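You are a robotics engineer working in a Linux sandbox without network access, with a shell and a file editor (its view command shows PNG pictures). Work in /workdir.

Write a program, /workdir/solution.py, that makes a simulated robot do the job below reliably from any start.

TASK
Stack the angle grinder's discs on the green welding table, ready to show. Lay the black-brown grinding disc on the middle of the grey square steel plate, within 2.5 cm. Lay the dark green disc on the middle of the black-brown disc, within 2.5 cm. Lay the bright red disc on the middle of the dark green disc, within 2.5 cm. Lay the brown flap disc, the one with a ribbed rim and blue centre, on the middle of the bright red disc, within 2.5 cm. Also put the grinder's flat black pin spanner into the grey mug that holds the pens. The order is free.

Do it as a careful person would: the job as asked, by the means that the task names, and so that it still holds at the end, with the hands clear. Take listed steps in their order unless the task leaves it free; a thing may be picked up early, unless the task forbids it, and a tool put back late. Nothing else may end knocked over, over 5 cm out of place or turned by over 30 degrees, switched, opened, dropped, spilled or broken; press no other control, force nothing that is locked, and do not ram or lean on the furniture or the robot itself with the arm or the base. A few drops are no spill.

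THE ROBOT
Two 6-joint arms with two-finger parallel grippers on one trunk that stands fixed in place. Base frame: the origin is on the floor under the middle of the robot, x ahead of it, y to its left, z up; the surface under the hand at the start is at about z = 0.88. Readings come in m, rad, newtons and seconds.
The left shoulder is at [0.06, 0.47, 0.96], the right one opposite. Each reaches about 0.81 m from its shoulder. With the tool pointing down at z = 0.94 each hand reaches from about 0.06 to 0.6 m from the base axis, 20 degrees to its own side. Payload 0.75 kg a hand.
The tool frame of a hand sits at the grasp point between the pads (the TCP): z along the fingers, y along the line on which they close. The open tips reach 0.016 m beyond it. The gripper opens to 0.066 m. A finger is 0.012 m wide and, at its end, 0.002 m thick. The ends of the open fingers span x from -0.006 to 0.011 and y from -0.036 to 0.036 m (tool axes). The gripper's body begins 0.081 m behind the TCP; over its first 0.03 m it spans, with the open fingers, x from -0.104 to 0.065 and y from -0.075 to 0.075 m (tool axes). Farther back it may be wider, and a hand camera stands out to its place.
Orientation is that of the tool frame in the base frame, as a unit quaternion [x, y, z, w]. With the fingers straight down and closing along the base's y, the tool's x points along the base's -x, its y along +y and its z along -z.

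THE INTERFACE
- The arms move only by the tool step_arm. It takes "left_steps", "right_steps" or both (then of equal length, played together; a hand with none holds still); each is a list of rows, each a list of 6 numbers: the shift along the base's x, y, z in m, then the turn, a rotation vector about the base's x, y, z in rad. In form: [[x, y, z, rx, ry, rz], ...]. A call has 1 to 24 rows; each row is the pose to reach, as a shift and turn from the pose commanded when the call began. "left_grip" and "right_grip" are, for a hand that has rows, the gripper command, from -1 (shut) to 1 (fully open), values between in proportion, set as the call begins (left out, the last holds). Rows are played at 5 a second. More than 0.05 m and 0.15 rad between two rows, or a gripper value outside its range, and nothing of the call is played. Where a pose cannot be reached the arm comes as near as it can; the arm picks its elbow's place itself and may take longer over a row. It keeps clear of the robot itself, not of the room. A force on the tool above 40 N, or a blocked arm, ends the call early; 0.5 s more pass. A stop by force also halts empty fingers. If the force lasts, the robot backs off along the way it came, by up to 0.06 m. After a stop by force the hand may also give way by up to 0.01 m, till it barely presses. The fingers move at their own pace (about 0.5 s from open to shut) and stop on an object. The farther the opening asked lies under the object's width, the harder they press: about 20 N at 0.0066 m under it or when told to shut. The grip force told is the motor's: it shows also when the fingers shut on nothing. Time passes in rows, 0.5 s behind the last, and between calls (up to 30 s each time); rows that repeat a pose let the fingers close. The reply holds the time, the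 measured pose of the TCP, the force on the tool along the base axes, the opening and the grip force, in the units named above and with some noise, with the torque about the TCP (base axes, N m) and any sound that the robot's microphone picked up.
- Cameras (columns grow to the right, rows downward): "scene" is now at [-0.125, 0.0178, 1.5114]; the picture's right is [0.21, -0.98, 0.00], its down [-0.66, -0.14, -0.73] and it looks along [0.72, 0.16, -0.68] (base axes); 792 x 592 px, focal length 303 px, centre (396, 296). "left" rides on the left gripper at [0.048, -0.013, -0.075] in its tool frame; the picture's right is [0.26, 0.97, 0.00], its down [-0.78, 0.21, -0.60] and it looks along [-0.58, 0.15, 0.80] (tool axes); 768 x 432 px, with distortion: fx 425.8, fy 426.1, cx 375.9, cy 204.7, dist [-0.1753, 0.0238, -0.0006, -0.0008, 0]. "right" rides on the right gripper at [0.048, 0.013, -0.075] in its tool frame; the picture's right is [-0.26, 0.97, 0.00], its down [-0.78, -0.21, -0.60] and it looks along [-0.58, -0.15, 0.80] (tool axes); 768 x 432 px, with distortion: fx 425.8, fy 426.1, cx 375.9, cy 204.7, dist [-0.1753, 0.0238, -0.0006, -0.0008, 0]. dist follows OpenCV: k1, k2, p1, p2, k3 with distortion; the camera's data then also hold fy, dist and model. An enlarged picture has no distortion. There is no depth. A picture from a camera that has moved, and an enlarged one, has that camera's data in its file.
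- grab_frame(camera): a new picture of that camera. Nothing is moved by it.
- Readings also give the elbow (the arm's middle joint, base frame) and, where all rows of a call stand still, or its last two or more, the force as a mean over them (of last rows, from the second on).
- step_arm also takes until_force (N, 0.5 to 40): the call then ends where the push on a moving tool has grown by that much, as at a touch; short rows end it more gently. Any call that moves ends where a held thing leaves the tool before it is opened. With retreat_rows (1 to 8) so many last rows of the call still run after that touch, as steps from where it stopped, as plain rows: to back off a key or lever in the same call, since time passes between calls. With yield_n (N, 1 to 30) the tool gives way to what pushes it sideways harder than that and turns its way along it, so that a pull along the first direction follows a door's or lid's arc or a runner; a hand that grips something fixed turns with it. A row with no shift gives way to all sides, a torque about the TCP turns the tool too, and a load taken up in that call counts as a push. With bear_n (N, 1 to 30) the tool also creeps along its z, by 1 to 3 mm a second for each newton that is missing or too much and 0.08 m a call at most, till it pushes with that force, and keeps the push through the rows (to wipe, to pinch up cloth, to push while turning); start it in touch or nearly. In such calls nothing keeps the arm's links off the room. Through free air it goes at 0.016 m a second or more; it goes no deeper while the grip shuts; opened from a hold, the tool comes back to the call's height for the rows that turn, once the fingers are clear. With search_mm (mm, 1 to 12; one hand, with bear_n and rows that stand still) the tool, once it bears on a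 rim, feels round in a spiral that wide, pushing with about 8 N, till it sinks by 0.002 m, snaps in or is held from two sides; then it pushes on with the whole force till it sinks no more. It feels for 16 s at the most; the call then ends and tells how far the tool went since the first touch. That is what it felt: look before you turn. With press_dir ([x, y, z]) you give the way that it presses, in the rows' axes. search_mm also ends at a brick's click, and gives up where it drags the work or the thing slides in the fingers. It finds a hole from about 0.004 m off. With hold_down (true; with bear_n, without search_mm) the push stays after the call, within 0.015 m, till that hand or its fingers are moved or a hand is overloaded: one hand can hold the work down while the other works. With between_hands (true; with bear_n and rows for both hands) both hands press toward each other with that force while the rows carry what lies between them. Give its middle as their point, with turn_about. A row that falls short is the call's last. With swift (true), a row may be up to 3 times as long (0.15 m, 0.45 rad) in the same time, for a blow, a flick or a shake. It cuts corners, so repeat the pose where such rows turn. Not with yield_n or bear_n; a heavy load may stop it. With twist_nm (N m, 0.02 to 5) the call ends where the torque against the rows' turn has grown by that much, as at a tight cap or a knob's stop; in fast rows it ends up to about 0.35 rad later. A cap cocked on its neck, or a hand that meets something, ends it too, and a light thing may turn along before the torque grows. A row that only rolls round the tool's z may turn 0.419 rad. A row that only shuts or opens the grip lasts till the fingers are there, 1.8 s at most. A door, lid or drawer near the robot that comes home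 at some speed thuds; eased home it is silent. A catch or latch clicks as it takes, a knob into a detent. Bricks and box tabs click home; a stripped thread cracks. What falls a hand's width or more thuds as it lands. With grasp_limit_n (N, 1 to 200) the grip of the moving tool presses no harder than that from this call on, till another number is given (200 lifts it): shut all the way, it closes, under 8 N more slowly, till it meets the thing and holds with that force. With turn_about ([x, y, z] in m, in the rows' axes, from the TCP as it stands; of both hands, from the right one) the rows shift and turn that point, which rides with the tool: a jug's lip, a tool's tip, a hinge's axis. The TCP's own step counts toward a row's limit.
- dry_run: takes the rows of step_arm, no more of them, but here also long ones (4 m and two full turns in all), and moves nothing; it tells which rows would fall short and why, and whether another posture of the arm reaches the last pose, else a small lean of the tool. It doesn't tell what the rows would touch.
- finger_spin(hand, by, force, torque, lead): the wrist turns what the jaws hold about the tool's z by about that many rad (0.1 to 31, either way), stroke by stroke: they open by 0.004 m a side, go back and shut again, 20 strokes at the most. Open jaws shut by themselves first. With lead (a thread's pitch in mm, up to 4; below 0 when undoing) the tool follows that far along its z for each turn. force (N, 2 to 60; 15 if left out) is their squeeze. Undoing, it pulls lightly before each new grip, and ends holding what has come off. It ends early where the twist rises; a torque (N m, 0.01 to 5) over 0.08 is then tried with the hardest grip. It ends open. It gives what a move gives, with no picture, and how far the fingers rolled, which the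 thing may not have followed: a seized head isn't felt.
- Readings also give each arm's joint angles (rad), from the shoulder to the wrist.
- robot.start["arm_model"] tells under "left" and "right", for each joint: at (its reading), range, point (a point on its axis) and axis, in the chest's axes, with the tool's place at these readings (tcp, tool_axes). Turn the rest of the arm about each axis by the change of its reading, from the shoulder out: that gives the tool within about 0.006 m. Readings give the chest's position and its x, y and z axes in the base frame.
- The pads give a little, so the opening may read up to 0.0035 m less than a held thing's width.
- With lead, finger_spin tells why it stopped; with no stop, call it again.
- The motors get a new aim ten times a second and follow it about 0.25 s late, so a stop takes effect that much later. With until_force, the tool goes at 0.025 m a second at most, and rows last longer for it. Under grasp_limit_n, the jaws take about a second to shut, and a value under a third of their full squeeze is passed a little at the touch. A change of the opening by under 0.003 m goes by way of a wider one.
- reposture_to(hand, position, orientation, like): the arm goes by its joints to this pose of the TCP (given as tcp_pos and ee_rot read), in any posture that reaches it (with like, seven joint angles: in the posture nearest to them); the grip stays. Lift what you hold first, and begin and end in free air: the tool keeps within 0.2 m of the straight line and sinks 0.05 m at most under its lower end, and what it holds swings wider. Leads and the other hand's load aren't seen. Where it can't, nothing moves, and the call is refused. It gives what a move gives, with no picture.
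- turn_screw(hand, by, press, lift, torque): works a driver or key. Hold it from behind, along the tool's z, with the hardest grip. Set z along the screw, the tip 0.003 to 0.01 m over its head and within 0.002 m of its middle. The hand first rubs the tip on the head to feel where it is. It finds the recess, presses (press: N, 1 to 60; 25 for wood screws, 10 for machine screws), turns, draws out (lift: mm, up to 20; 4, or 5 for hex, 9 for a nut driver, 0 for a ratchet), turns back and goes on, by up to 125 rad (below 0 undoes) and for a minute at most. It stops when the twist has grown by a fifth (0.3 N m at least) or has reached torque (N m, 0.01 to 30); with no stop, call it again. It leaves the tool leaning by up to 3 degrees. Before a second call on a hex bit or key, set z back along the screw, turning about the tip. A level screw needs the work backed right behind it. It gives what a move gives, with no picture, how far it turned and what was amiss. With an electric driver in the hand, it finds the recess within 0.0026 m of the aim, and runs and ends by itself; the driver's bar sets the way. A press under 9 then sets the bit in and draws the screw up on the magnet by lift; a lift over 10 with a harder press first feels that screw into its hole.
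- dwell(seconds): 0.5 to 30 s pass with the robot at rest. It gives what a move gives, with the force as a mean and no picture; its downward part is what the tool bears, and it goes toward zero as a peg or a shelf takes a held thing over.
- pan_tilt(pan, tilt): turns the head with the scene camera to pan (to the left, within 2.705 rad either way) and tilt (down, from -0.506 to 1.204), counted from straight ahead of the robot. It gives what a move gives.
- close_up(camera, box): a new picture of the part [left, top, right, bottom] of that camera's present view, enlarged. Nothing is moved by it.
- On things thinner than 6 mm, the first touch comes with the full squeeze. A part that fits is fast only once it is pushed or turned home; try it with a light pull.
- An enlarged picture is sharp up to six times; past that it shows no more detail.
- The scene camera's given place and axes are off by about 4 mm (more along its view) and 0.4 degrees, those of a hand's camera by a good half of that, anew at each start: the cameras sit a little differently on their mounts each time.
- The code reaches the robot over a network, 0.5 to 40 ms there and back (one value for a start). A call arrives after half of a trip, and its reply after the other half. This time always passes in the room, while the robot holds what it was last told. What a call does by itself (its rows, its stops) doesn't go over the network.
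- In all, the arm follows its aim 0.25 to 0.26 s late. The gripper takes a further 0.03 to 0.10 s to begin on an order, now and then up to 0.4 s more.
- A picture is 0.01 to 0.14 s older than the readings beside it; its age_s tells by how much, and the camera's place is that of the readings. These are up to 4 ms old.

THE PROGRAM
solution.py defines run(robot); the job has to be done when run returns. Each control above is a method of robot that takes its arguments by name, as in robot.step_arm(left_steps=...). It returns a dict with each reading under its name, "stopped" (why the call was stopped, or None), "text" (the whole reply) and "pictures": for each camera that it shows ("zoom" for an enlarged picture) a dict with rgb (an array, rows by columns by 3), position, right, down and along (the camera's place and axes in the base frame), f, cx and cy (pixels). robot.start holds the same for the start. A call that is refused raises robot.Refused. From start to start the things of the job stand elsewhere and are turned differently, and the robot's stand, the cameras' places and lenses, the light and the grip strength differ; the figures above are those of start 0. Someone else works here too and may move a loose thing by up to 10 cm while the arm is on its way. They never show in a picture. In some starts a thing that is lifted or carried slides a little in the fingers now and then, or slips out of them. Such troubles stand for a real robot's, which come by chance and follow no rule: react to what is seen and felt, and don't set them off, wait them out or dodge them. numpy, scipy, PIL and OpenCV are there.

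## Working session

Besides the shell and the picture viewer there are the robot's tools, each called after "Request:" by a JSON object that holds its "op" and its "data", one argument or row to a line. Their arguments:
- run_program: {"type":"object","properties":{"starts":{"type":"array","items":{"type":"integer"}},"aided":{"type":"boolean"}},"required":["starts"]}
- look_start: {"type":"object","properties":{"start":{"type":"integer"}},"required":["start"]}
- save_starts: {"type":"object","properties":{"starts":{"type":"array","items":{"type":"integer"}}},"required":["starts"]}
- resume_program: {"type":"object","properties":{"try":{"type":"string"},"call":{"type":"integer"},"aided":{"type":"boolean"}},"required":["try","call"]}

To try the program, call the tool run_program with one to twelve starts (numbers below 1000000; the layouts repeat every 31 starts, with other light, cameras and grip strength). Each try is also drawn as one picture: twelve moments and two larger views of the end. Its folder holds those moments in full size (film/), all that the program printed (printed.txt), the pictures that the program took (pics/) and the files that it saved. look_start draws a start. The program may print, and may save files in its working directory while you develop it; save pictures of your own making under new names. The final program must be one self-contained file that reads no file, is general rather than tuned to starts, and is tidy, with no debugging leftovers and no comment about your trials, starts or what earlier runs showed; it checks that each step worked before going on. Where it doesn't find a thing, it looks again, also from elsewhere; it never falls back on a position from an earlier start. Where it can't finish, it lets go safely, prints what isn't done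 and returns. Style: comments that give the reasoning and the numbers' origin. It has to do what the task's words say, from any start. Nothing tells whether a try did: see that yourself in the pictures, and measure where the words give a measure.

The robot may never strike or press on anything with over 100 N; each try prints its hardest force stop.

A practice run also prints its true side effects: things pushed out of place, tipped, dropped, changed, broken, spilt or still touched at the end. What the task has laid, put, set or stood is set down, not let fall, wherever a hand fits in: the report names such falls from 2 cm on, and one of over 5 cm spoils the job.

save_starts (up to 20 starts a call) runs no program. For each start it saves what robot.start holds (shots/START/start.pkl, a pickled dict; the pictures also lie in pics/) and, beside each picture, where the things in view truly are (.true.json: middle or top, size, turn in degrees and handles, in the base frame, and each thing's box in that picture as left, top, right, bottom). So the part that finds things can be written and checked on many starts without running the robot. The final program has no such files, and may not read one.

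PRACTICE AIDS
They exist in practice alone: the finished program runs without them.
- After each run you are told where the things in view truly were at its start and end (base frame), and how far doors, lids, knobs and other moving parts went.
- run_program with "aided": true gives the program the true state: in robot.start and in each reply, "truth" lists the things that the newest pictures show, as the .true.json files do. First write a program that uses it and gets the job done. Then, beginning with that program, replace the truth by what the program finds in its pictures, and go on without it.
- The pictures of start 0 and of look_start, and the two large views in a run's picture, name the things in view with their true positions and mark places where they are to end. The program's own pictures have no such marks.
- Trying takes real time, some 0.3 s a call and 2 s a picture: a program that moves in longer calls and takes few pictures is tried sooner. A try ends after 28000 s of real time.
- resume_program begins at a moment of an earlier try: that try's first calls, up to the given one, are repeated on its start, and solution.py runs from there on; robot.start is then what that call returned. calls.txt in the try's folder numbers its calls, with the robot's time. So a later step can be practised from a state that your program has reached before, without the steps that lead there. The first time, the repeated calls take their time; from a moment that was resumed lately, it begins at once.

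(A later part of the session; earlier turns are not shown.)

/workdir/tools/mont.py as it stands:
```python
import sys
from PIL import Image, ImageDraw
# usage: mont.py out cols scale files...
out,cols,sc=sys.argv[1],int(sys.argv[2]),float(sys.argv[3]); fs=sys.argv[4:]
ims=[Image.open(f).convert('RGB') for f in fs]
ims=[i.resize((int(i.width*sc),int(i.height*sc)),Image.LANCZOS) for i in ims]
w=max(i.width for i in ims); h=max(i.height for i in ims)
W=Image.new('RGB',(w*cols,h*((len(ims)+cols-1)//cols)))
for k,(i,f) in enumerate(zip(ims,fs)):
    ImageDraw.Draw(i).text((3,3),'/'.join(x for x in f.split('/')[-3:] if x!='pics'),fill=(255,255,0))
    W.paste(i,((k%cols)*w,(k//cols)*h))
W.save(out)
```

```bash
cd /workdir && sed -n 330,660p src/50_job.py
```

```text
    def wrong_disc(self):
        """The lowest disc that does not lie on the middle of what belongs under it."""
        places, present = self.table.places, self.table.seen | self.table.covered
        for under, disc in zip(STACK, STACK[1:]):
            limit = CENTRED if self.tries[disc] < TRIES - 3 else ALLOWED
            if under not in self.table.covered or disc not in present or apart(places[disc].p, places[under].p) > limit:
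                return disc
        return None

    def lying_on(self, thing):
        """The uppermost disc that lies on a thing, wholly or in part."""
        for other in self.handled[::-1]:
            if other is thing:
                break
            posts = self.table.posts([thing])
            gaps = np.linalg.norm(posts[:, :2] - self.table.places[other].p[:2], axis=1) - posts[:, 3]
            if other in STACK and gaps.min() < other.radius - 0.004:
                return self.lying_on(other) or other
        return None

    def set_aside(self, disc):
        spots = self.table.free_spots(disc, MIDDLE)
        if not spots:
            raise Trouble("there is no room to set the %s aside" % disc.name)
        (self.carry_flap if disc is FLAP else lambda goal: self.move_disc(disc, goal))(Pose(spots[0]))

    def stack(self, disc):
        """Takes the next step toward a disc lying on the middle of the one before it."""
        under = STACK[STACK.index(disc) - 1]
        goal = Pose(self.place_of(under).p + UP * disc.height)
        self.place_of(disc)
        in_the_way = self.lying_on(disc) or self.lying_on(under)
        if in_the_way not in (None, disc):
            self.set_aside(in_the_way)
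        elif disc is FLAP:
            self.move_flap(goal)
        else:
            self.move_disc(disc, goal)

    # ------------------------------------------------------------ the spanner

    def look_into_mug(self, arm):
        """The view from above the mug and its pose; the hand is rolled over, its camera on top."""
        known = self.place_of(MUG)
        azimuth = bearing(known.p - arm.shoulder) + 0.2     # straight ahead the wrist cannot roll that far
        eye = known.p + UP * 0.19 - 0.015 * heading(azimuth)
        self.travel(arm, leaning(arm.mount.p, eye, azimuth + np.pi, -0.9), opening=MAX_OPENING)
        view = arm.look()
        mug, _ = locate(view, MUG, known, tilt=0.001, least=0.1)
        dbg_sight(arm, MUG, view, mug, known)  # DEV
        if mug is None or apart(mug.p, known.p) > 0.025:
            raise Trouble("the mug is not where it was")
        self.spanner_in = rim_hidden(view, mug) > 0.012     # half the shaft's width
        dbg("  rim hidden", rim_hidden(view, mug))  # DEV
        return view, mug

    def choose_slot(self, arm, mug, caps):
        """The azimuth and the offset from the mug's middle that keep the spanner farthest from pens and wall."""
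        ahead, options = bearing(mug.p - arm.shoulder), []
        caps = np.vstack([caps, [1, 1, 0]])
        for turned in np.radians([9, -9, 14, -14, 20, -20, 28, -28]):
            out, across = heading(ahead + turned), heading(ahead + turned + np.pi / 2)
            for near in np.arange(0.008, 0.028, 0.001):
                for aside in np.arange(-0.014, 0.0141, 0.001):
                    behind, beside = caps @ out + near, abs(caps @ across - aside)
                    shaft = np.hypot(behind - 0.0015, np.maximum(beside - 0.011, 0)).min()
                    # Head and fingers are wider, but by the pens' tops they lean away from them.
                    head = np.hypot(np.maximum(behind + 0.004, 0), np.maximum(beside - 0.026, 0)).min()
                    wall = MUG_INSIDE - np.hypot(near + 0.0015, abs(aside) + 0.011)
                    # To brush the wall does no harm, to brush a pen tips it.
                    options.append((min(shaft, head, wall + 0.002) - 0.003 * abs(turned),
                                    ahead + turned, aside * across - near * out))
        dbg("  slot", np.degrees(ahead), max(options, key=lambda option: option[0]), len(caps))  # DEV
        return max(options, key=lambda option: option[0])[1:]

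    def spanner_in_hand(self, arm, held):
        """The spanner's pose in the tool frame, measured against the table: its weight turns it between the fingers."""
        self.check_hold(arm, SPANNER, 0.04)
        view = arm.look()
        view.pose = arm.mount
        fits = [fit_edges(view, SPANNER.core[0], Pose(TOE, turn([0, sag, 0])) * held.shifted(-TOE),
                          [0.01, 0.004, 0.01, 0.04, 0.15, 0.04], [0.007, 0.004, 0.002, 0.001])
                for sag in (0, 0.12, -0.12, 0.25, 0.4, 0.6)]
        pose, share = max(fits, key=lambda fit: fit[1])
        dbg("  in hand", [round(f[1], 2) for f in fits], ((pose(FOOT) - held(FOOT)) * 1e3).round(1), np.degrees(turn_vector(pose.R @ held.R.T)).round(1))  # DEV
        if share < 0.7:
            raise Trouble("the spanner hangs askew")
        return pose

    def put_spanner(self):
        """Pinches the spanner's head with the hand leaning 45 degrees; half a roll then hangs it foot down."""
        arm = min(self.arms, key=lambda arm: apart(arm.shoulder, self.place_of(MUG).p))
        view, mug = self.look_into_mug(arm)
        if self.spanner_in and SPANNER not in self.table.seen:
            return
        self.spanner_in = False
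        azimuth, slot = self.choose_slot(arm, mug, pen_caps(view, mug))
        if SPANNER not in self.table.seen:
            self.park()
        pinch = leaning(TOE, np.array([-0.052, 0, -SPANNER.height]), 0, np.pi / 4)
        if self.head_cost(arm, self.place_of(SPANNER), pinch) > 5:
            return self.turn_spanner(arm, pinch)
        place = self.pick(arm, SPANNER, pinch, 0.04)
        # The foot swings out sideways on the way, so first lift it above the stack.
        trail = [arm.tool, arm.tool.shifted(UP * 0.05)]
        held = (place * pinch).inverse() * place
        self.put_back = lambda: self.retrace(arm, trail)

        def tool_for(foot, tilt=0.0):
            return hanging(foot, azimuth, tilt) * held.inverse()

        rolled = tool_for(mug.p - 0.16 * heading(azimuth))
        arm.move(trail[-1], pace=0.012, free=False)
        arm.move(rolled)
        trail.append(rolled)
        held = self.spanner_in_hand(arm, held)
        again, _ = self.table.zoom_on(MUG, self.table.places[MUG])
        if again is None or apart(self.table.scene.at_height(again, TABLE_Z + MUG.height).p,
                                  self.table.places[MUG].p) > 0.006:
            raise Trouble("the mug has moved")
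        # Over the pens, then just over the rim, the mug is measured past the spanner.
        arm.move(tool_for(mug.p - 0.09 * heading(azimuth) + UP * (PENS_ABOVE + 0.012)))
        trail.append(arm.tool)
        for height in (PENS_ABOVE + 0.012, 0.012):
            arm.move(tool_for(mug.p + slot + UP * height), pace=0.012, within=0.0015)
            trail.append(arm.tool)
            mug = self.rim_past_spanner(arm, held, mug)
        arm.move(tool_for(mug.p + slot + UP * 0.008), pace=0.004, within=0.0012)
        # The head tilts out as the foot goes down, so that it comes to lean on the rim and not on a pen.
        tilt = np.clip((MUG_INSIDE - 0.0055 + slot @ heading(azimuth)) / MUG_DEPTH, 0.07, 0.2)
        for depth, share in ((0.012, 0), (0.045, 0.6), (0.07, 1), (MUG_DEPTH, 1)):
            goal = tool_for(mug.p + slot - UP * depth, tilt * share)
            arm.move(goal, pace=0.007)
            dbg("  in", depth, ((arm.tool.p - goal.p) * 1e3).round(1), arm.force)  # DEV
            if depth < 0.07 and arm.tool.p[2] - goal.p[2] > 0.007:
                raise Trouble("the spanner caught on the mug")
        self.put_back = None
        arm.grip(arm.opening + 0.012)
        arm.move(arm.tool.shifted(-0.05 * arm.tool.R[:, 2]), pace=0.01)
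        self.look_into_mug(arm)

    def rim_past_spanner(self, arm, held, mug):
        """Checks that the spanner still hangs as measured; gives the mug's pose from the rim that shows past it."""
        self.check_hold(arm, SPANNER, 0.04)
        view = arm.look()
        spanner = arm.tool * held
        # Against the mug's dark inside only about half of the outline shows.
        share = fit_edges(view, SPANNER.core[0], spanner, [3e-4] * 3 + [0.003] * 3, [0.001])[1]
        dbg("  still", round(share, 2))  # DEV
        if share < 0.3:
            raise Trouble("the spanner has slid between the fingers")
        view.hide(spanner([[x, y * half, z] for x, half in ((-0.059, 0.021), (-0.04, 0.021), (0.06, 0.012))
                           for y in (-1, 1) for z in (0, -0.004)]))
        pose, share = fit_edges(view, np.vstack(MUG.core + MUG.edges), mug, [0.01, 0.01, 0.002, 1e-3, 1e-3, 1e-3],
                                [0.007, 0.004, 0.002, 0.001])
        dbg("  rim", round(share, 2), ((pose.p - mug.p) * 1e3).round(1))  # DEV
        if share < 0.3:
            raise Trouble("the mug is not under the spanner")
        return pose

    def head_cost(self, arm, place, pinch):
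        posts = self.table.posts(without=[SPANNER])
        return arm.cost(place * pinch, 0.056, posts[posts[:, 2] > place.p[2] - 0.001])

    def turn_spanner(self, arm, pinch):
        """Lays the spanner on a free spot with its head to the arm, holding it by the shaft."""
        self.park()
        place = self.table.places[SPANNER]
        for spot in self.table.free_spots(SPANNER, MIDDLE + [0.05, 0.4 * arm.shoulder[1], 0])[::5]:
            goal = Pose(spot, turn(UP * bearing(spot - arm.shoulder)))
            plan = self.plan_carry(SPANNER, place, goal, self.arms)
            if self.head_cost(arm, goal, pinch) < 1 and plan.arm:
                return self.carry(SPANNER, goal, plan)
        raise Trouble("no hand can take the spanner where it lies")

    def retrace(self, arm, trail):
        """Takes the spanner back the way it came, if it is still held."""
        if arm.opening < 0.01:
            return arm.withdraw()
        arm.move(*trail[:0:-1], trail[0].shifted(UP * 0.01), pace=0.02)
        self.release(arm, 0.004, trail[0])

    # ------------------------------------------------------------ the whole

    def next_step(self):
        """Looks at the table with the hands away and does one thing that is left; tells if there was one."""
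        self.park()
        self.table.survey(THINGS)
        if SPANNER in self.table.seen:
            self.spanner_in = False
        left = [thing for thing in (self.wrong_disc(), None if self.spanner_in else SPANNER)
                if thing and self.tries[thing] < TRIES]
        if not left:
            return False
        uncalibrated = [arm for arm in self.arms if len(arm.sightings) < 3 and self.tries[arm] < 3]
        for arm in uncalibrated:
            self.tries[arm] += 1
            self.calibrate(arm)
            self.park()
        if not uncalibrated:
            self.tries[left[0]] += 1
            dbg("STEP", left[0].name, self.tries[left[0]])  # DEV
            self.put_spanner() if left[0] is SPANNER else self.stack(left[0])
        return True

    def recover(self):
        """Sets down what is held, and opens the hands."""
        put_back, self.put_back = self.put_back, None
        if put_back:
            put_back()
        for arm in self.arms:
            if arm.opening < 0.052 and arm.tool.p[2] < TABLE_Z + 0.06:
                arm.grip(arm.opening + 0.011)

    def report(self):
        disc = self.wrong_disc()
        for missing in STACK[STACK.index(disc):] if disc else []:
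            print("Not done: the %s is not in its place in the stack." % missing.name)
        if not self.spanner_in:
            print("Not done: the pin spanner was not seen in the mug.")
        if self.spanner_in and not disc:
            print("Done: the four discs are stacked on the plate and the pin spanner stands in the mug.")


class Squeeze:
    """The flap disc held between both hands' open fingers.

    The arms are soft: for each millimetre that the hands aim into the rim, they press with about 1.5 N.
    """

    LIGHT, FIRM = 0.003, 0.006

    def __init__(self, job, offsets, stance):
        self.job, self.stance = job, stance
        self.offsets = offsets      # how each hand finds the disc off the stance's place
        self.bias = {arm: UP * 0.001 for arm in offsets}    # makes up for how the press bends the arm
        self.depth = 0.0            # how far into the rim the hands aim
        self.seat = 0.0             # how far into it they get

    def step(self, stance, rows):
        """Moves to a stance; gives how far each hand is off its place."""
        self.stance = stance
        move_together({arm: pose.shifted(self.offsets[arm] + self.bias[arm])
                       for arm, pose in self.job.cradles(stance, -self.depth).items()}, rows)
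        misses = {arm: arm.tool(HEEL) - pose(HEEL) - self.offsets[arm] for arm, pose in self.job.cradles(stance).items()}
        left, right = misses.values()
        self.seat = (left - right) @ heading(stance[3]) / 2
        dbg("   sq", stance[:4].round(3), "depth %.1f seat %.1f" % (self.depth * 1e3, self.seat * 1e3), *[(m * 1e3).round(1) for m in misses.values()], *["%.3f:%.0f" % (np.linalg.norm(a.tool(WRIST) - a.shoulder), np.linalg.norm(a.force)) for a in misses])  # DEV
        return misses

    def press(self, stance):
        """The firmest press with which, friction added, the force readings stay 4 N short of the 40 N stop."""
        friction = max(arm.friction(pose) for arm, pose in self.job.cradles(stance).items())
        return np.clip((33 - friction) / 1700, 0.004, self.FIRM)

    def take(self, toward):
        """Lifts the disc a little.

        The fingers slide on some stretches of its uneven rim, about 5 degrees long. So the hold is
        tried with a light press first, and moved on round the rim if the disc stays behind.
        """
        first = self.stance
        for turned, press in ((0, self.LIGHT), (7, self.LIGHT), (-4, self.LIGHT), (3, 0.0045), (9, self.FIRM)):
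            down = first + [0, 0, 0, np.copysign(1, toward) * np.radians(turned), 0, 0]
            up = down + [0, 0, 0.014, 0, 0, 0]
            if turned:
                self.depth = -0.007
                for stance in (self.stance, up, down):
                    self.step(stance, 3)
            for self.depth in (0, 0.0045):      # seats all four fingers
                self.step(down, 3)
            seated = self.seat
            if abs(seated) > 0.003:
                raise Trouble("the flap disc is not between the hands")
            self.depth = seated + min(press, self.press(up))
            self.step(down, 2)
            self.step(up, 5)
            self.depth = seated + self.press(up)
            self.step(up, 2)
            if self.seat - seated < 0.0015:
                return
        raise Trouble("the fingers slide off the flap disc")

    def go(self, stance, stride):
        """Carries the disc in strides; after each it is checked for and levelled, and the press restored."""
        change = stance - self.stance
        count = int(max(np.linalg.norm(change[:3]) / stride, abs(change[3:]).max() / 0.12)) + 1
        for stage in np.linspace(self.stance, stance, count + 1)[1:]:
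            seated = self.seat
            self.depth = seated + self.press(stage)
            misses = self.step(stage, 5)
            if self.seat - seated > 0.0025 or self.seat > 0.005:
                raise Trouble("the flap disc has slipped from the hands")
            common = np.mean(list(misses.values()), axis=0)
            for arm, miss in misses.items():
                self.bias[arm] -= 0.6 * np.r_[common[:2], miss[2]]

    def set_down(self, at_most):
        """Lowers the disc till it bears, then eases the press and draws the hands away."""
        before = None
        for _ in range(int(at_most / 0.003) + 1):
            if self.depth - self.seat < 0.002:      # nothing is held
                break
            behind = np.array([miss[2] for miss in self.step(self.stance - [0, 0, 0.003, 0, 0, 0], 2).values()])
            if behind.max() > 0.009 or (before is not None and behind.min() > 0.003 and min(behind - before) > 0.0018):
                break
            before = behind
        rest = {arm: arm.tool.shifted(UP * 0.001) for arm in self.bias}
        move_together(rest, 3)
        for back, up in ((0.012, 0.003), (0.03, 0.05)):
            move_together({arm: pose.shifted(UP * up - back * unit(pose.R[:, 2] * [1, 1, 0]))
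                           for arm, pose in rest.items()}, 4)


def run(robot):
    job = Job(robot)
    for _ in range(6 * TRIES):
        try:
            job.recover()
            if not job.next_step():
                break
        except (Trouble, robot.Refused) as trouble:
            0 and print("Looking again:", trouble)
            dbg("TROUBLE", trouble)  # DEV
    job.report()
```

```bash
cd /workdir && cat dev/common.py dev/log.py tools/sum.sh tools/lib.py tools/show.py tools/ed.py tools/tips.py; cat runs/020_start1/printed.txt | head -120
```

```text
def dbg(*a):
    print(f'[{REC.n}]',*a,file=open('dbg.txt','a'))
TN={PLATE:'square steel plate',BLACK:'worn grinding disc',GREEN:'green grinding disc',RED:'red grinding disc',FLAP:'flap disc',SPANNER:'pin spanner',MUG:'pen mug'}
def dbg_places(T):
    dbg('  places',*[t.name[:4]+('' if t in T.seen else '*' if t in T.covered else '?')+'(%d,%d,%d)'%tuple((T.places[t].p-UP*TABLE_Z)*1e3+.5) for t in THINGS if t in T.places])
def dbg_sight(arm,t,v,p,known):
    dbg('  see',arm.side,t.name,v.q,*([] if p is None else [((p.p-known.p)*1e3).round(1),np.degrees(p.R[:2,2]).round(1)]))
TRIES=7

# ---- dev only
import pickle, traceback, time, glob, os
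np.set_printoptions(suppress=True, precision=4, linewidth=170, legacy='1.25')
class Rec:
    def __init__(s, robot):
        s._r=robot; s.start=robot.start; s.Refused=robot.Refused; s.old={}
        if globals().get('REPLAY'):
            d='/workdir/runs/'+REPLAY[0]; L=pickle.load(open(d+'/log.pkl','rb')); s.start=L[0][2]
            for p in s.start['pictures'].values(): p['rgb']=np.zeros((4,4,3))
            fs=[f for f in sorted(glob.glob(d+'/pics/*.png'),key=lambda f:int(os.path.basename(f).split('_')[0])) if not os.path.basename(f).startswith('000')]
            for name,k,r in L[1:]:
                if name.startswith('mark') or k['n']>REPLAY[1]: continue
                if name in('grab_frame','close_up'): list(r['pictures'].values())[0]['rgb']=cv2.imread(fs.pop(0))[...,::-1]
                s.old[k['n']]=(name,k,r)
        s.log=[('start',{},s.strip(s.start))]; s.truth={}; s.upd(s.start); s.n=0; s.last=s.start
    def strip(s,r):
        r=dict(r); r['pictures']={c:{k:v for k,v in p.items() if k!='rgb'} for c,p in r.get('pictures',{}).items()}; return r
    def upd(s,r):
        for t in r.get('truth') or []: s.truth[t['name']]=t
    def mark(s,tag,**k): s.log.append(('mark:'+tag,dict(k,n=s.n),{}))
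    def __getattr__(s,name):
        f=getattr(s._r,name)
        def g(**k):
            if s.n+1 in s.old:
                nm,k0,r=s.old[s.n+1]; assert nm==name,(s.n+1,nm,name)
                for key in k:
                    if key.endswith('steps') and abs(np.array(k[key][-1])-k0[key][-1]).max()>2e-4: dbg('REPLAY differs',np.array(k[key][-1])-k0[key][-1])
            else: r=f(**k)
            s.n+=1; s.log.append((name,dict(k,n=s.n),s.strip(r))); s.upd(r)
            if 'time_s' in r: s.last=r
            return r
        return g
_run=run
def run(robot):
    global REC
    REC=Rec(robot)
    try: _run(REC)
    except Exception: print('CRASH', traceback.format_exc())
    finally: pickle.dump(REC.log,open('log.pkl','wb'))
#!/bin/sh
for r in "$@"; do echo "== $r"; grep -E "STEP|TROUBLE|carry|flap [0-9i]|push|rim hid|still|in hand|touch" runs/$r/dbg.txt | cut -c1-${W:-125}; done
import sys,pickle,glob,json,os
exec(''.join(open(f).read() for f in sorted(glob.glob('/workdir/src/*.py'))))
np.set_printoptions(suppress=True,precision=4,linewidth=170,legacy='1.25')
class Fake:
    def __init__(s,st): s.start=st
def load(run):
    L=pickle.load(open(f'/workdir/runs/{run}/log.pkl','rb'))
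    for c,p in L[0][2]['pictures'].items(): p['rgb']=np.zeros((4,4,3))
    return L
def pic(run,n,cam=None):
    f=glob.glob(f'/workdir/runs/{run}/pics/{n:03d}_{cam or "*"}.png')[0]
    p=json.load(open(f[:-4]+'.json')); p['rgb']=cv2.imread(f)[...,::-1]; return p
def save(f,im): cv2.imwrite(f,np.clip(im,0,255).astype(np.uint8)[...,::-1] if im.ndim==3 else np.clip(im,0,255).astype(np.uint8))
def picmap(run):
    """call number -> picture file"""
    L=load(run); fs=[f for f in sorted(glob.glob(f'/workdir/runs/{run}/pics/*.png'),key=lambda f:int(os.path.basename(f).split('_')[0])) if not os.path.basename(f).startswith('000')]
    ns=[k['n'] for n,k,r in L if n in('grab_frame','close_up')]
    return dict(zip(ns,fs))
def look(run,n,L=None):
    L=L or load(run); f=picmap(run)[n]
    p=[list(r['pictures'].values())[0] for nm,k,r in L if k.get('n')==n and nm in('grab_frame','close_up')][0]
    p=dict(p,rgb=cv2.imread(f)[...,::-1]); paints=[]; cam=f.split('_')[-1]
    for m,g in list((m,g) for m,g in picmap(run).items() if m<n and g.endswith(cam))[:5]: develop(dict(p,rgb=cv2.imread(g)[...,::-1]),paints)
    v=develop(p,paints)
    for nm,k,r in L:
        if nm=='mark:look' and k['n']==n:
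            v.pose=Pose(*k['pose']); v.mount=Pose(*k['mount']); v.free=np.unpackbits(k['free']).reshape(v.free.shape).astype(np.float32)
    return v
# usage: show.py out cols scale run:n,n,n run:n
import subprocess
exec(open('/workdir/tools/lib.py').read())
fs=[]
for a in sys.argv[4:]:
    run,ns=a.split(':'); m=picmap(run); fs+=[m[int(n)] for n in ns.split(',')]
subprocess.run(['python3','/workdir/tools/mont.py',*sys.argv[1:4],*fs])
def sub(p,old,new):
    s=open(p).read(); assert s.count(old)==1,(p,old,s.count(old)); open(p,'w').write(s.replace(old,new))
def cut(p,a,b,new):
    s=open(p).read(); i=s.index(a); j=s.index(b,i); open(p,'w').write(s[:i]+new+s[j:])
B,V,A,T,J=['/workdir/src/'+f for f in('10_base.py','20_vision.py','30_arm.py','40_table.py','50_job.py')]
exec(open('/workdir/tools/lib.py').read())
run=sys.argv[1]; L=load(run)
fs=sorted(glob.glob(f'/workdir/runs/{run}/pics/*.png'))
calls=[(k,r) for n,k,r in L if n in('grab_frame','close_up')][-len(fs):]
mount={}; corr={}
raw={k['n']:r for n,k,r in L if n=='grab_frame'}
for n,k,r in L:
    if n=='mark:look':
        mount[k['side']]=Pose(*k['mount']); corr[k['side']]=View(dict(raw[k['n']]['pictures'][k['side']],rgb=np.zeros((2,2,3)))).pose.inverse()*Pose(*k['pose'])
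ims=[]
for f,(k,r) in zip(fs,calls):
    s=k['camera']
    if s=='scene': continue
    v=develop(dict(r['pictures'][s],rgb=cv2.imread(f)[...,::-1]),[]); cam=v.pose*corr[s]
    v.pose=mount[s]
    for c in fingers(FINGER_BODY,.066): v.hide(c)
    v.pose=cam
    t=[t for t in r['truth'] if t['name']=='flap disc'][0]
    p,sh=fit_edges(v,np.vstack(FLAP.core+FLAP.edges),Pose(np.r_[t['centre'][:2],.891]+[.003,-.005,0]),[.02,.02,.02,.05,.05,1e-3],[.006,.004,.002,.001])
    tool=p.inverse()*cam*mount[s].inverse()
    out=[]
    for h in fingers([HEEL],.066):
        q=tool(h)[0]; out.append('r %.1f az %4.0f z %.1f'%(np.hypot(*q[:2])*1e3,np.degrees(bearing(q)),q[2]*1e3+11))
    print(k['n'],s,round(sh,2),*out,np.degrees(split(tool)[3:]).round(1),sep=' | ')
    im=v.rgb.copy()
    for z,c in((0,(255,255,0)),(-.011,(0,255,255))):
        for x in v.project(p(.0575*heading(np.linspace(0,6.28,120))+UP*z)): cv2.circle(im,tuple(int(a) for a in x),1,c,-1)
    for h in fingers([HEEL,TOE],.066):
        for x in v.project(p(tool(h))): cv2.circle(im,tuple(int(a) for a in x),2,(255,0,0),-1)
    ims.append(im[30:290,150:600])
save('/tmp/m.png',cv2.resize(np.vstack([np.hstack(ims[i:i+2]) for i in(0,4)])*1.5,None,fx=2,fy=2))
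Not done: the pin spanner was not seen in the mug.
```

View /workdir/start0/pics/000_scene.png

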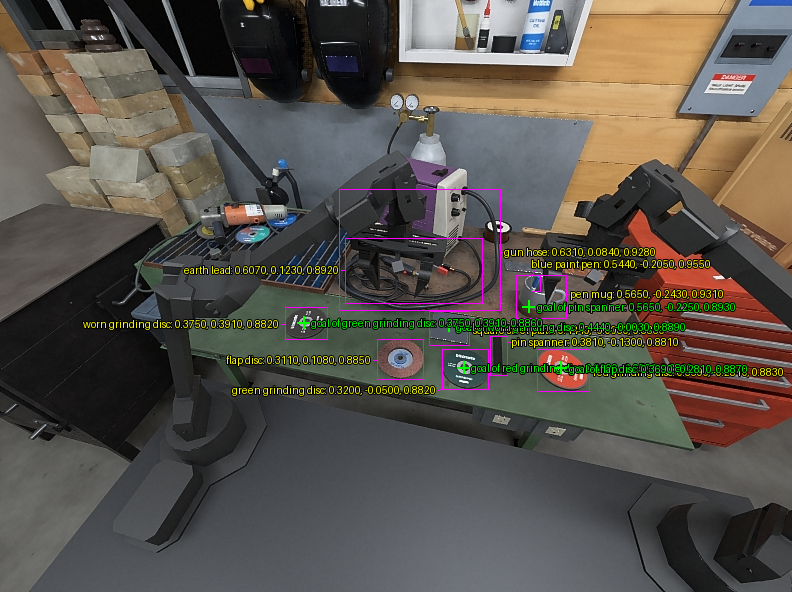

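```bash
cd /workdir && cut -c1-170 runs/020_start1/dbg.txt | head -150
```

```text
[6] survey {'steel': 1.0, 'dark ': 0.74, 'red d': 0.77, 'pin s': 0.94, 'pen m': 0.55, 'black': 0.78, 'flap ': 0.99}
[6]   places stee(432,1,6) blac(302,356,5) dark(278,-9,5) red (436,-264,6) flap(310,156,11) pin (383,-120,3) pen (567,-215,97)
[8]    mount left [ 1.6 -0.7 -0.8] 67
[8]   see left black-brown disc (0.55, 1.0) [ -0.4 -13.4   1.8] [0.2 1.3]
[10]    mount left [ 1.5 -0.7 -0.7] 72
[10]   see left flap disc (0.95, 0.89) [ 0.2 -0.5 -0.8] [-1.3  1. ]
[12]    mount left [ 1.6 -0.7 -0.8] 64
[12]   see left dark green disc (0.79, 0.91) [ 2.4 -0.2  0.6] [ 1.1 -0.5]
[15]    mount right [-2.9 -2.1  1.6] 67
[15]   see right red disc (0.77, 1.0) [ -0.6 -11.4  -0.1] [-1.   1.8]
[17]    mount right [-3.  -2.   1.9] 71
[17]   see right dark green disc (0.81, 0.99) [-3.  -1.2  0.1] [ 1.4 -0.2]
[19]    mount right [-2.9 -2.1  1.9] 63
[19]   see right steel plate (0.77, 1.0) [ 0.2  0.  -0.5] [-0.4 -0.5]
[22] survey {'steel': 1.0, 'dark ': 0.74, 'red d': 0.77, 'pin s': 0.95, 'pen m': 0.54, 'black': 0.78, 'flap ': 0.99}
[22]   places stee(432,1,6) blac(302,356,5) dark(278,-9,5) red (436,-264,6) flap(310,156,11) pin (383,-120,3) pen (567,-215,97)
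[22] STEP black-brown disc 1
[22]  carry black-brown disc left cost 2.3 [0.432  0.0012 0.891 ] leans 0.28 0.38 reach 0.531
[24]    mount left [ 1.6 -0.8 -0.7] 69
[24]   see left black-brown disc (0.77, 1.0) [-1.  -0.3  0.3] [0.7 0.3]
[27]   see left black-brown disc (0.47, 0.97) [ 1.2 -0.  -0.3] [ 0.  -0.2]
[29]    lower 1.0 0.4 [ 0.8 -0.4  8.6]
[30]    lower -1.0 0.3 [-12.7   1.7   4.6]
[31]    lower -3.0 0.3 [-8.9  4.5 16.3]
[32]   touch black-brown disc lean 0.28 0.3
[33]   hold black-brown disc 0.0488 [-5.1  0.9  1.7]
[34]   hold black-brown disc 0.0488 [  2.7   0.4 -11.7]
[36]   hold black-brown disc 0.0488 [-3.   2.9 -8.1]
[37]    lower 1.0 3.2 [-0.4 -1.2  6.7]
[38]    lower -1.0 1.0 [ 1.6 -0.5  6.3]
[39]    lower -3.0 0.9 [-2.3  4.1  6. ]
[46] survey {'black': 0.66, 'dark ': 0.74, 'red d': 0.76, 'pin s': 0.95, 'pen m': 0.55, 'flap ': 0.99}
[47]    under steel plate (34.6,) None
[47]   places stee*(432,1,6) blac(432,3,11) dark(278,-9,5) red (436,-264,6) flap(310,156,11) pin (383,-120,3) pen (567,-215,97)
[47] STEP dark green disc 1
[47]  carry dark green disc left cost 2.2 [0.4316 0.0026 0.896 ] leans 0.28 0.38 reach 0.531
[49]    mount left [ 1.5 -0.7 -0.5] 70
[49]   see left dark green disc (0.81, 0.94) [ 0.9 -0.3  0.5] [ 0.4 -0.4]
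[52]   see left dark green disc (0.48, 0.86) [ 0.4  0.5 -0.1] [ 0.6 -0.2]
[54]    lower 1.0 1.0 [ 1.1 -0.3  6.2]
[55]    lower -1.0 -0.1 [-1.   3.2  5.4]
[56]    lower -3.0 -0.1 [-4.5  8.3  6.9]
[57]    lower -5.0 -0.1 [ 3.7 -3.2 15.9]
[58]   touch dark green disc lean 0.28 -0.1
[59]   hold dark green disc 0.0449 [-0.8  2.6  4.6]
[60]   hold dark green disc 0.0449 [ 1.  -1.4 -9.8]
[61]   hold dark green disc 0.0446 [-13.6  17.5  -3. ]
[62]    lower 1.0 5.1 [-1.6  0.7  7.2]
[63]    lower -1.0 3.8 [-1.   0.3  7.5]
[64]    lower -3.0 2.6 [ 3.6 -5.3  6.7]
[65]    lower -5.0 1.2 [ 2.1 -1.8  8.1]
[66]    lower -7.0 0.5 [ 3.7 -3.4 10.2]
[73] survey {'dark ': 0.54, 'red d': 0.76, 'pin s': 0.95, 'pen m': 0.55, 'flap ': 0.99}
[74]    under black-brown disc (32.0,) None
[74]    under steel plate (28.9,) None
[74]   places stee*(432,1,6) blac*(432,3,11) dark(432,2,16) red (436,-264,6) flap(310,156,11) pin (383,-120,3) pen (567,-215,97)
[74] STEP red disc 1
[74]  carry red disc right cost 2.4 [0.4318 0.0023 0.902 ] leans 0.28 0.38 reach 0.536
[76]    mount right [-3.  -2.1  1.9] 71
[76]   see right red disc (0.83, 0.99) [ 0.4 -0.8  0.3] [0.5 0.2]
[80]   see right red disc (0.67, 0.94) [-0.3  0.2 -0.7] [-0.  -0.1]
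[82]    lower 1.0 0.8 [0.6 2.  6.8]
[83]    lower -1.0 0.3 [ 0.5  1.5 10.8]
[84]    lower -3.0 -0.1 [ 2.6  1.2 15.6]
[85]    lower -5.0 -0.1 [-0.9 -2.2 17.1]
[86]   touch red disc lean 0.28 -0.1
[87]   hold red disc 0.0488 [-9.1 -5.2  0.7]
[88]   hold red disc 0.0488 [  0.4  -0.5 -11.1]
[91]   hold red disc 0.0488 [7.3 8.3 0.2]
[92]    lower 1.0 1.5 [-4.3 -2.6  4.2]
[93]    lower -1.0 0.5 [-0.2  2.6  7.6]
[94]    lower -3.0 -0.2 [0.  4.7 8.5]
[95]    lower -5.0 -0.6 [ 2.3  4.8 12.1]
[102] survey {'red d': 0.56, 'pin s': 0.96, 'pen m': 0.55, 'flap ': 0.99}
[103]    under dark green disc (0.0,) None
[103]    under black-brown disc (19.7,) None
[103]    under steel plate (26.6,) None
[103]   places stee*(432,1,6) blac*(432,3,11) dark*(432,2,16) red (431,3,22) flap(310,156,11) pin (383,-120,3) pen (567,-215,97)
[103] STEP flap disc 1
[103]  flap 0.9 [ 0.3102  0.1558  0.891  -1.5708  0.49    0.73  ] 0.7 [ 0.4313  0.0031  0.913  -1.5708  0.61    0.61  ]
[105]   see left flap disc (0.76, 0.74) [2.1 0.1 1.1] [-0.2  0.4]
[107]    lower 1.0 1.2 [ 1.6 -0.7  7.4]
[108]    lower -1.0 0.9 [ 0.2 -0.6  7. ]
[109]    lower -3.0 0.1 [ 2.7  1.7 14.4]
[110]    lower -5.0 0.1 [ 4.2  8.9 22.6]
[111]   touch flap left lean 0.49 0.1
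[113]    mount right [-3.  -2.1  2. ] 65
[113]   see right flap disc (0.64, 0.72) [-0.4  1.9  1.7] [-0.3 -0. ]
[115]    lower 1.0 -0.4 [-2.4 -4.8  3.7]
[116]    lower -1.0 -0.5 [-4.2 -8.5  5.1]
[117]    lower -3.0 -0.5 [3.7 2.4 8. ]
[118]    lower -5.0 -0.7 [-1.6 -6.9  8.1]
[119]   touch flap right lean 0.73 -0.7
[120]    sq [ 0.311  0.156  0.891 -1.571] depth 0.0 seat -0.2 [ 0.6 -0.4  1.3] [-1.4 -0.9  0.2] 0.322:15 0.507:22
[121]    sq [ 0.311  0.156  0.891 -1.571] depth 4.5 seat 0.4 [ 0.9 -0.4  0.5] [ 0.3  0.4 -0.1] 0.323:19 0.510:30
[122]    sq [ 0.311  0.156  0.891 -1.571] depth 3.4 seat 0.4 [ 1.3 -0.3  0.8] [0.9 0.6 0.3] 0.323:7 0.510:10
[123]    sq [ 0.311  0.156  0.905 -1.571] depth 3.4 seat 0.5 [ 0.4 -1.  -2. ] [ 0.3  0.1 -8.9] 0.328:11 0.513:10
[124]    sq [ 0.311  0.156  0.905 -1.571] depth 6.4 seat 0.5 [ 2.  -1.1 -1.1] [ 1.8  0.  -8.1] 0.330:17 0.514:28
[125]    sq [ 0.311  0.156  0.916 -1.571] depth 6.5 seat 0.7 [ 2.3 -1.7 -4.1] [  2.   -0.3 -12.5] 0.334:12 0.516:14
[126]    sq [ 0.311  0.156  0.927 -1.571] depth 6.7 seat 0.5 [ 1.3 -0.4 -1.9] [ 1.8  0.7 -3. ] 0.339:13 0.520:13
[127]    sq [ 0.335  0.126  0.927 -1.571] depth 6.5 seat 0.7 [0.6 1.2 2.2] [0.9 2.6 1.7] 0.367:17 0.513:18
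[128]    sq [ 0.359  0.095  0.927 -1.571] depth 6.7 seat 0.6 [ 0.5 -0.5  0.3] [0.5 0.7 0.3] 0.399:19 0.504:17
[129]    sq [ 0.383  0.064  0.927 -1.571] depth 6.6 seat 0.6 [-0.7 -1.4 -0.1] [-1.2 -0.1  1. ] 0.431:18 0.499:10
[130]    sq [ 0.407  0.034  0.927 -1.571] depth 6.6 seat 0.8 [ 0.5 -1.1  0.2] [ 0.4  0.5 -0.3] 0.463:20 0.499:15
[131]    sq [ 0.431  0.003  0.927 -1.571] depth 6.8 seat 0.7 [-0.9 -1.8 -0.7] [-0.7 -0.5 -1.3] 0.495:20 0.499:8
[132]    sq [ 0.431  0.003  0.918 -1.571] depth 6.7 seat 0.9 [ 1.6 -1.2  0.4] [1.5 0.6 6.5] 0.494:6 0.498:8
[133]    sq [ 0.431  0.003  0.915 -1.571] depth 6.7 seat 0.6 [ 0.3 -0.4  0.4] [0.5 0.8 3.6] 0.492:5 0.496:8
[134]    sq [ 0.431  0.003  0.912 -1.571] depth 6.7 seat 0.6 [ 0.7 -0.5  1.6] [0.4 0.8 2.7] 0.491:7 0.495:8
[135]    sq [ 0.431  0.003  0.909 -1.571] depth 6.7 seat 0.5 [ 0.8 -0.2  2.8] [0.8 0.9 4.2] 0.490:8 0.494:9
[136]    sq [ 0.431  0.003  0.906 -1.571] depth 6.7 seat 0.6 [ 1.4 -0.3  1.8] [1.  1.  6.9] 0.490:10 0.494:9
[137]    sq [ 0.431  0.003  0.903 -1.571] depth 6.7 seat 0.8 [ 1.3 -0.5  4.4] [1.1 1.1 8.6] 0.490:11 0.493:11
[138]    sq [ 0.431  0.003  0.9   -1.571] depth 6.7 seat 0.7 [ 1.6 -0.7  7.2] [1.4 0.8 6.6] 0.489:14 0.493:12
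[139]    sq [ 0.431  0.003  0.897 -1.571] depth 6.7 seat 0.8 [ 2.  -0.7  9.6] [1.8 0.9 9.3] 0.489:18 0.492:16
[146] survey {'flap ': 0.85, 'pin s': 0.95, 'pen m': 0.55}
[147]    under red disc (0.0,) None
[147]    under dark green disc (0.0,) None
[147]    under black-brown disc (22.1,) None
[147]    under steel plate (19.6,) None
[147]   places stee*(432,1,6) blac*(432,3,11) dark*(432,2,16) red *(431,3,22) flap(434,2,33) pin (383,-120,3) pen (567,-215,97)
[147] STEP pin spanner 1
[149]   see right pen mug (0.34, 0.83) [-0.7  0.9 -0.3] [ 0. -0.]
[149]   rim hidden 0.004642575810304916
[149]   slot 26.765099385959065 (0.010747815370554031, 0.3100594762290086, array([-0.0216, -0.008 , -0.    ])) 93
[152]   see right pin spanner (0.92, 0.96) [ 0.2 -1.3  0.2] [0.3 0. ]
[155]   see right pin spanner (0.52, 0.94) [-1.2  1.1 -0.7] [ 0.1 -0.2]
[157]    lower 1.0 1.3 [-0.3  3.3  6.8]
[158]    lower -1.0 0.3 [-2.2  0.5  8.7]
[159]    lower -3.0 0.2 [-3.2 -1.6  9.4]
[160]   touch pin spanner lean 0.79 0.2
[161]   hold pin spanner 0.0389 [-2.1 -1.9  4.3]
[164]   hold pin spanner 0.0389 [  0.1   1.9 -10.9]
[165]   in hand [0.95, 0.95, 0.95, 0.95, 0.48, 0.47] [ 1.  -2.2  1.7] [0.7 0.6 0.9]
[168]   hold pin spanner 0.0389 [-15.5  -7.8 -10.5]
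[169]   still 0.84
[169]   rim 0.84 [0.9 0.4 0.5]
[172]   hold pin spanner 0.0389 [ 0.2  0.1 -9.1]
[173]   still 0.74
[173]   rim 0.73 [-0.6 -0.1 -1.4]
[175]   in 0.012 [-0.4  0.8  0.9] [4.2 2.1 6.3]
[176]   in 0.045 [ 0.  -0.3 -2.8] [15.5 10.3  1.7]
[177]   in 0.07 [ 0.2 -0.2  1.7] [11.6  6.1  2.1]
[178]   in 0.087 [-1.3 -0.7  4.5] [1.3 1.5 5.9]
[184]   see right pen mug (0.27, 0.72) [-0.6  0.5 -0.3] [ 0. -0.]
[184]   rim hidden 0.03183480555637657
[187] survey {'flap ': 0.85, 'pen m': 0.5, 'pin s': 0.56}
[188]    under red disc (0.0,) None
[188]    under dark green disc (0.0,) None
[188]    under black-brown disc (22.6,) None
[188]    under steel plate (19.9,) None
[188]   places stee*(432,1,6) blac*(432,3,11) dark*(432,2,16) red *(431,3,22) flap(434,2,33) pin (218,124,3) pen (567,-215,97)
```

```bash
cd /workdir && grep -n "STEP flap" runs/020_start12/dbg.txt; awk '/STEP flap disc 1/,/STEP flap disc 3/' runs/020_start12/dbg.txt | cut -c1-150 | head -90
```

```text
96:[129] STEP flap disc 1
151:[189] STEP flap disc 2
160:[195] STEP flap disc 3
169:[201] STEP flap disc 4
178:[207] STEP flap disc 5
187:[213] STEP flap disc 6
196:[219] STEP flap disc 7
[129] STEP flap disc 1
[129]  flap 1.7 [ 0.3366  0.1786  0.891  -1.9199  0.49    0.73  ] 2.2 [ 0.4702  0.0797  0.913  -1.8326  0.73    0.73  ]
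[131]   see left flap disc (0.22, 0.67) [ 0.1  1.3 -0.8] [-0.2  0.1]
[134]    lower 1.0 2.4 [ 0.2 -0.6  6.2]
[135]    lower -1.0 0.4 [2.6 0.7 6.7]
[136]    lower -3.0 -0.6 [-1.6  3.   7.6]
[137]    lower -5.0 -0.6 [ 1.   4.5 13.8]
[138]   touch flap left lean 0.49 -0.6
[140]    mount right [-1.6  0.8 -3.3] 53
[140]   see right flap disc (0.59, 0.71) [0.3 1.2 2.6] [-0.   0.2]
[143]    lower 1.0 1.0 [2.1 3.8 6.5]
[144]    lower -1.0 -1.0 [ -7.7 -13.9   3. ]
[145]    lower -3.0 -1.2 [ -5.1 -10.4   3. ]
[146]    lower -5.0 -0.8 [-0.6 -2.8  7. ]
[147]   touch flap right lean 0.73 -0.8
[148]    sq [ 0.337  0.179  0.891 -1.92 ] depth 0.0 seat -1.7 [ 1.8 -0.4  4.7] [-1.8 -2.8 -0.1] 0.381:8 0.517:24
[149]    sq [ 0.337  0.179  0.891 -1.92 ] depth 4.5 seat 0.6 [ 2.5 -1.   4.8] [ 1.1  0.7 -0.4] 0.381:13 0.522:26
[150]    sq [ 0.337  0.179  0.891 -1.92 ] depth 3.6 seat 0.4 [ 3.1 -1.3  5.1] [ 1.9 -0.  -0.1] 0.381:3 0.522:22
[151]    sq [ 0.337  0.179  0.905 -1.92 ] depth 3.6 seat 1.4 [-0.6 -2.8 -0.4] [ 1.  -0.4 -3.8] 0.385:10 0.523:10
[152]    sq [ 0.337  0.179  0.905 -1.92 ] depth 6.2 seat 3.7 [-0.9 -5.6 -0.3] [ 0.7  1.6 -1.9] 0.386:7 0.524:23
[153]    sq [ 0.337  0.179  0.905 -1.92 ] depth -7.0 seat -8.2 [ 1.7  6.6 -2.2] [-3.8 -8.7 -3.2] 0.383:15 0.513:23
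[154]    sq [ 0.337  0.179  0.905 -1.798] depth -7.0 seat -8.5 [ 1.5  7.4 -0.7] [-1.8 -9.2 -0.7] 0.365:10 0.517:21
[155]    sq [ 0.337  0.179  0.891 -1.798] depth -7.0 seat -7.8 [2.3 7.  2.8] [-1.4 -8.1  0.2] 0.361:6 0.517:6
[156]    sq [ 0.337  0.179  0.891 -1.798] depth 0.0 seat -1.5 [1.7 0.1 3. ] [ 0.3 -2.5 -0. ] 0.364:13 0.522:23
[157]    sq [ 0.337  0.179  0.891 -1.798] depth 4.5 seat 0.4 [ 3.4 -1.4  3.1] [ 1.1 -0.1 -0.3] 0.364:12 0.525:24
[158]    sq [ 0.337  0.179  0.891 -1.798] depth 3.4 seat 0.5 [ 3.7 -1.2  3. ] [ 1.5  0.4 -0.1] 0.364:4 0.525:21
[159]    sq [ 0.337  0.179  0.905 -1.798] depth 3.4 seat 1.6 [-0.1 -2.2  0.6] [-0.2  1.1 -4.3] 0.367:11 0.527:9
[160]    sq [ 0.337  0.179  0.905 -1.798] depth 5.8 seat 4.7 [ 0.6 -5.8  1.4] [ 0.3  3.9 -0.7] 0.368:11 0.530:23
[161]    sq [ 0.337  0.179  0.905 -1.798] depth -7.0 seat -8.3 [ 1.8  7.9 -0.4] [-1.6 -8.4 -1.8] 0.365:15 0.518:25
[162]    sq [ 0.337  0.179  0.905 -1.99 ] depth -7.0 seat -8.5 [4.  6.8 1.7] [-5.7 -7.5 -2.5] 0.394:12 0.514:24
[163]    sq [ 0.337  0.179  0.891 -1.99 ] depth -7.0 seat -8.5 [4.1 7.9 3.6] [-5.2 -6.6  0.7] 0.391:6 0.511:9
[164]    sq [ 0.337  0.179  0.891 -1.99 ] depth 0.0 seat -1.8 [0.8 0.8 3.8] [-3.  -1.5 -0.1] 0.391:4 0.518:22
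[165]    sq [ 0.337  0.179  0.891 -1.99 ] depth 4.5 seat 0.3 [ 1.4 -1.   3.8] [-0.6  0.7 -0.1] 0.391:9 0.521:25
[166]    sq [ 0.337  0.179  0.891 -1.99 ] depth 3.3 seat 0.1 [ 1.3 -1.   3.8] [ 0.3 -0.4 -0.1] 0.390:7 0.519:25
[167]    sq [ 0.337  0.179  0.905 -1.99 ] depth 3.3 seat 1.1 [ 0.1 -1.4  0.2] [ 0.7  0.7 -3.4] 0.395:9 0.524:10
[168]    sq [ 0.337  0.179  0.905 -1.99 ] depth 6.0 seat 3.9 [-0.9 -5.4  0.3] [ 0.6  2.6 -0.7] 0.395:6 0.525:22
[169]    sq [ 0.337  0.179  0.905 -1.99 ] depth -7.0 seat -8.4 [3.4 6.3 0.2] [-3.6 -8.9 -2. ] 0.395:8 0.513:24
[170]    sq [ 0.337  0.179  0.905 -1.868] depth -7.0 seat -8.4 [2.1 6.5 0.4] [-1.7 -9.7  0.4] 0.376:16 0.514:21
[171]    sq [ 0.337  0.179  0.891 -1.868] depth -7.0 seat -7.7 [2.5 6.3 3.1] [-1.1 -8.7  1.1] 0.371:7 0.513:8
[172]    sq [ 0.337  0.179  0.891 -1.868] depth 0.0 seat -2.0 [1.4 0.5 3.8] [-0.2 -3.2  0. ] 0.372:11 0.518:22
[173]    sq [ 0.337  0.179  0.891 -1.868] depth 4.5 seat 0.8 [ 2.7 -0.9  3.3] [ 1.4  1.  -0.2] 0.373:11 0.524:27
[174]    sq [ 0.337  0.179  0.891 -1.868] depth 5.3 seat 0.7 [ 2.8 -0.9  3.2] [ 1.6  1.  -0.2] 0.373:7 0.524:23
[175]    sq [ 0.337  0.179  0.905 -1.868] depth 5.3 seat 0.7 [ 1.9 -1.1 -2. ] [ 1.1  0.5 -8.8] 0.377:10 0.527:10
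[176]    sq [ 0.337  0.179  0.905 -1.868] depth 6.3 seat 0.7 [ 2.1 -0.7 -1.7] [ 1.4  1.1 -6.5] 0.377:11 0.528:24
[177]    sq [ 0.337  0.179  0.916 -1.868] depth 6.1 seat 0.7 [ 2.6 -0.3 -0.1] [ 2.2  1.2 -9.8] 0.382:11 0.530:13
[178]    sq [ 0.337  0.179  0.927 -1.868] depth 5.9 seat 0.7 [ 0.3 -0.7 -1.1] [-0.2  0.8 -2.4] 0.384:12 0.532:14
[179]    sq [ 0.363  0.159  0.927 -1.861] depth 6.3 seat 0.7 [0.9 1.1 2. ] [0.7 2.6 2.2] 0.411:15 0.529:18
[180]    sq [ 0.39   0.139  0.927 -1.854] depth 6.5 seat 3.9 [-1.9 -5.1  1.2] [-0.4  2.6  2. ] 0.437:14 0.524:20
[180] TROUBLE the flap disc has slipped from the hands
[181]    sq [ 0.39   0.139  0.924 -1.854] depth 6.5 seat 4.6 [-2.3 -6.2  0.6] [0.3 2.7 3.5] 0.436:5 0.523:9
[188] survey {'red d': 0.56, 'pin s': 0.98, 'pen m': 0.46, 'flap ': 0.58}
[189]    under dark green disc (0.0,) None
[189]    under black-brown disc (0.0,) None
[189]    under steel plate (4.0,) None
[189]   places stee*(474,82,6) blac*(471,83,11) dark*(471,83,16) red (470,80,22) flap(392,145,11) pin (425,-72,3) pen (609,-167,97)
[189] STEP flap disc 2
[189]  flap 1.8 [ 0.3918  0.1447  0.891  -2.1817  0.49    0.73  ] 2.2 [ 0.4704  0.0796  0.913  -1.8326  0.73    0.73  ]
[191]   see left flap disc (0.3, 0.31)
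[191] TROUBLE the flap disc is not where it was
[194] survey {'red d': 0.56, 'pin s': 0.98, 'pen m': 0.46, 'flap ': 0.57}
[195]    under dark green disc (0.0,) None
[195]    under black-brown disc (0.0,) None
[195]    under steel plate (4.0,) None
[195]   places stee*(474,82,6) blac*(471,83,11) dark*(471,83,16) red (470,80,22) flap(392,145,11) pin (425,-72,3) pen (608,-167,97)
[195] STEP flap disc 3
```

```bash
cd /workdir && python3 tools/show.py /tmp/m.png 2 1 020_start1:186,187 020_start11:5,6 && tools/sum.sh 020_start11 | head -40; grep places runs/020_start11/dbg.txt | head -3
```

```text
== 020_start11
[22] STEP black-brown disc 1
[22]  carry black-brown disc left cost 0.0 [0.3   0.14  0.885] leans 0.10 0.10 reach 0.411
[32]   touch black-brown disc lean 0.10 0.3
[45] STEP black-brown disc 2
[45]  carry black-brown disc right cost 18.7 [ 0.4299 -0.1047  0.891 ] leans 0.48 0.48 reach 0.442
[60]   touch black-brown disc lean 0.48 -0.5
[62] TROUBLE a move was stopped: stopped in row 5 (right hand): the held thing left the tool; the commanded pose is now the m
[68] STEP black-brown disc 3
[68]  carry black-brown disc right cost 19.3 [ 0.4298 -0.1046  0.891 ] leans 0.48 0.48 reach 0.437
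[79]   touch black-brown disc lean 0.48 -0.8
[81] TROUBLE a move was stopped: stopped in row 4 (right hand): the held thing left the tool; the commanded pose is now the m
[87] STEP black-brown disc 4
[87]  carry black-brown disc right cost 19.3 [ 0.4298 -0.1046  0.891 ] leans 0.48 0.48 reach 0.442
[101]   touch black-brown disc lean 0.48 -0.7
[103] TROUBLE a move was stopped: stopped in row 4 (right hand): the held thing left the tool; the commanded pose is now the 
[109] STEP black-brown disc 5
[109]  carry black-brown disc right cost 19.5 [ 0.4298 -0.1047  0.891 ] leans 0.48 0.48 reach 0.442
[120]   touch black-brown disc lean 0.48 0.2
[122] TROUBLE a move was stopped: stopped in row 4 (right hand): the held thing left the tool; the commanded pose is now the 
[128] STEP black-brown disc 6
[128]  carry black-brown disc right cost 19.1 [ 0.4298 -0.1047  0.891 ] leans 0.48 0.48 reach 0.435
[140]   touch black-brown disc lean 0.48 -0.6
[141] TROUBLE the black-brown disc is not between the fingers
[147] STEP black-brown disc 7
[147]  carry black-brown disc right cost 19.0 [ 0.4298 -0.1046  0.891 ] leans 0.48 0.48 reach 0.456
[158]   touch black-brown disc lean 0.48 -0.5
[160] TROUBLE a move was stopped: stopped in row 5 (right hand): the held thing left the tool; the commanded pose is now the 
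[166] STEP pin spanner 1
[169]   rim hidden 0.003979350694547071
[171] TROUBLE no hand can take the spanner where it lies
[173] STEP pin spanner 2
[176]   rim hidden 0.011274826967883369
[178] TROUBLE no hand can take the spanner where it lies
[180] STEP pin spanner 3
[183]   rim hidden 0.009285151620609833
[185] TROUBLE no hand can take the spanner where it lies
[187] STEP pin spanner 4
[190]   rim hidden 0.009285151620609833
[192] TROUBLE no hand can take the spanner where it lies
[6]   places stee(430,-104,6) blac(326,251,5) dark(320,-147,5) red (422,-328,6) flap(393,46,11) pin (381,-227,3) pen (567,-322,97)
[22]   places stee(430,-104,6) blac(326,251,5) dark(320,-147,5) red (422,-328,6) flap(393,46,11) pin (381,-227,3) pen (567,-322,97)
[45]   places stee(430,-104,6) blac(299,140,5) dark(320,-147,5) red (422,-328,6) flap(393,46,11) pin (381,-227,3) pen (567,-322,97)
```

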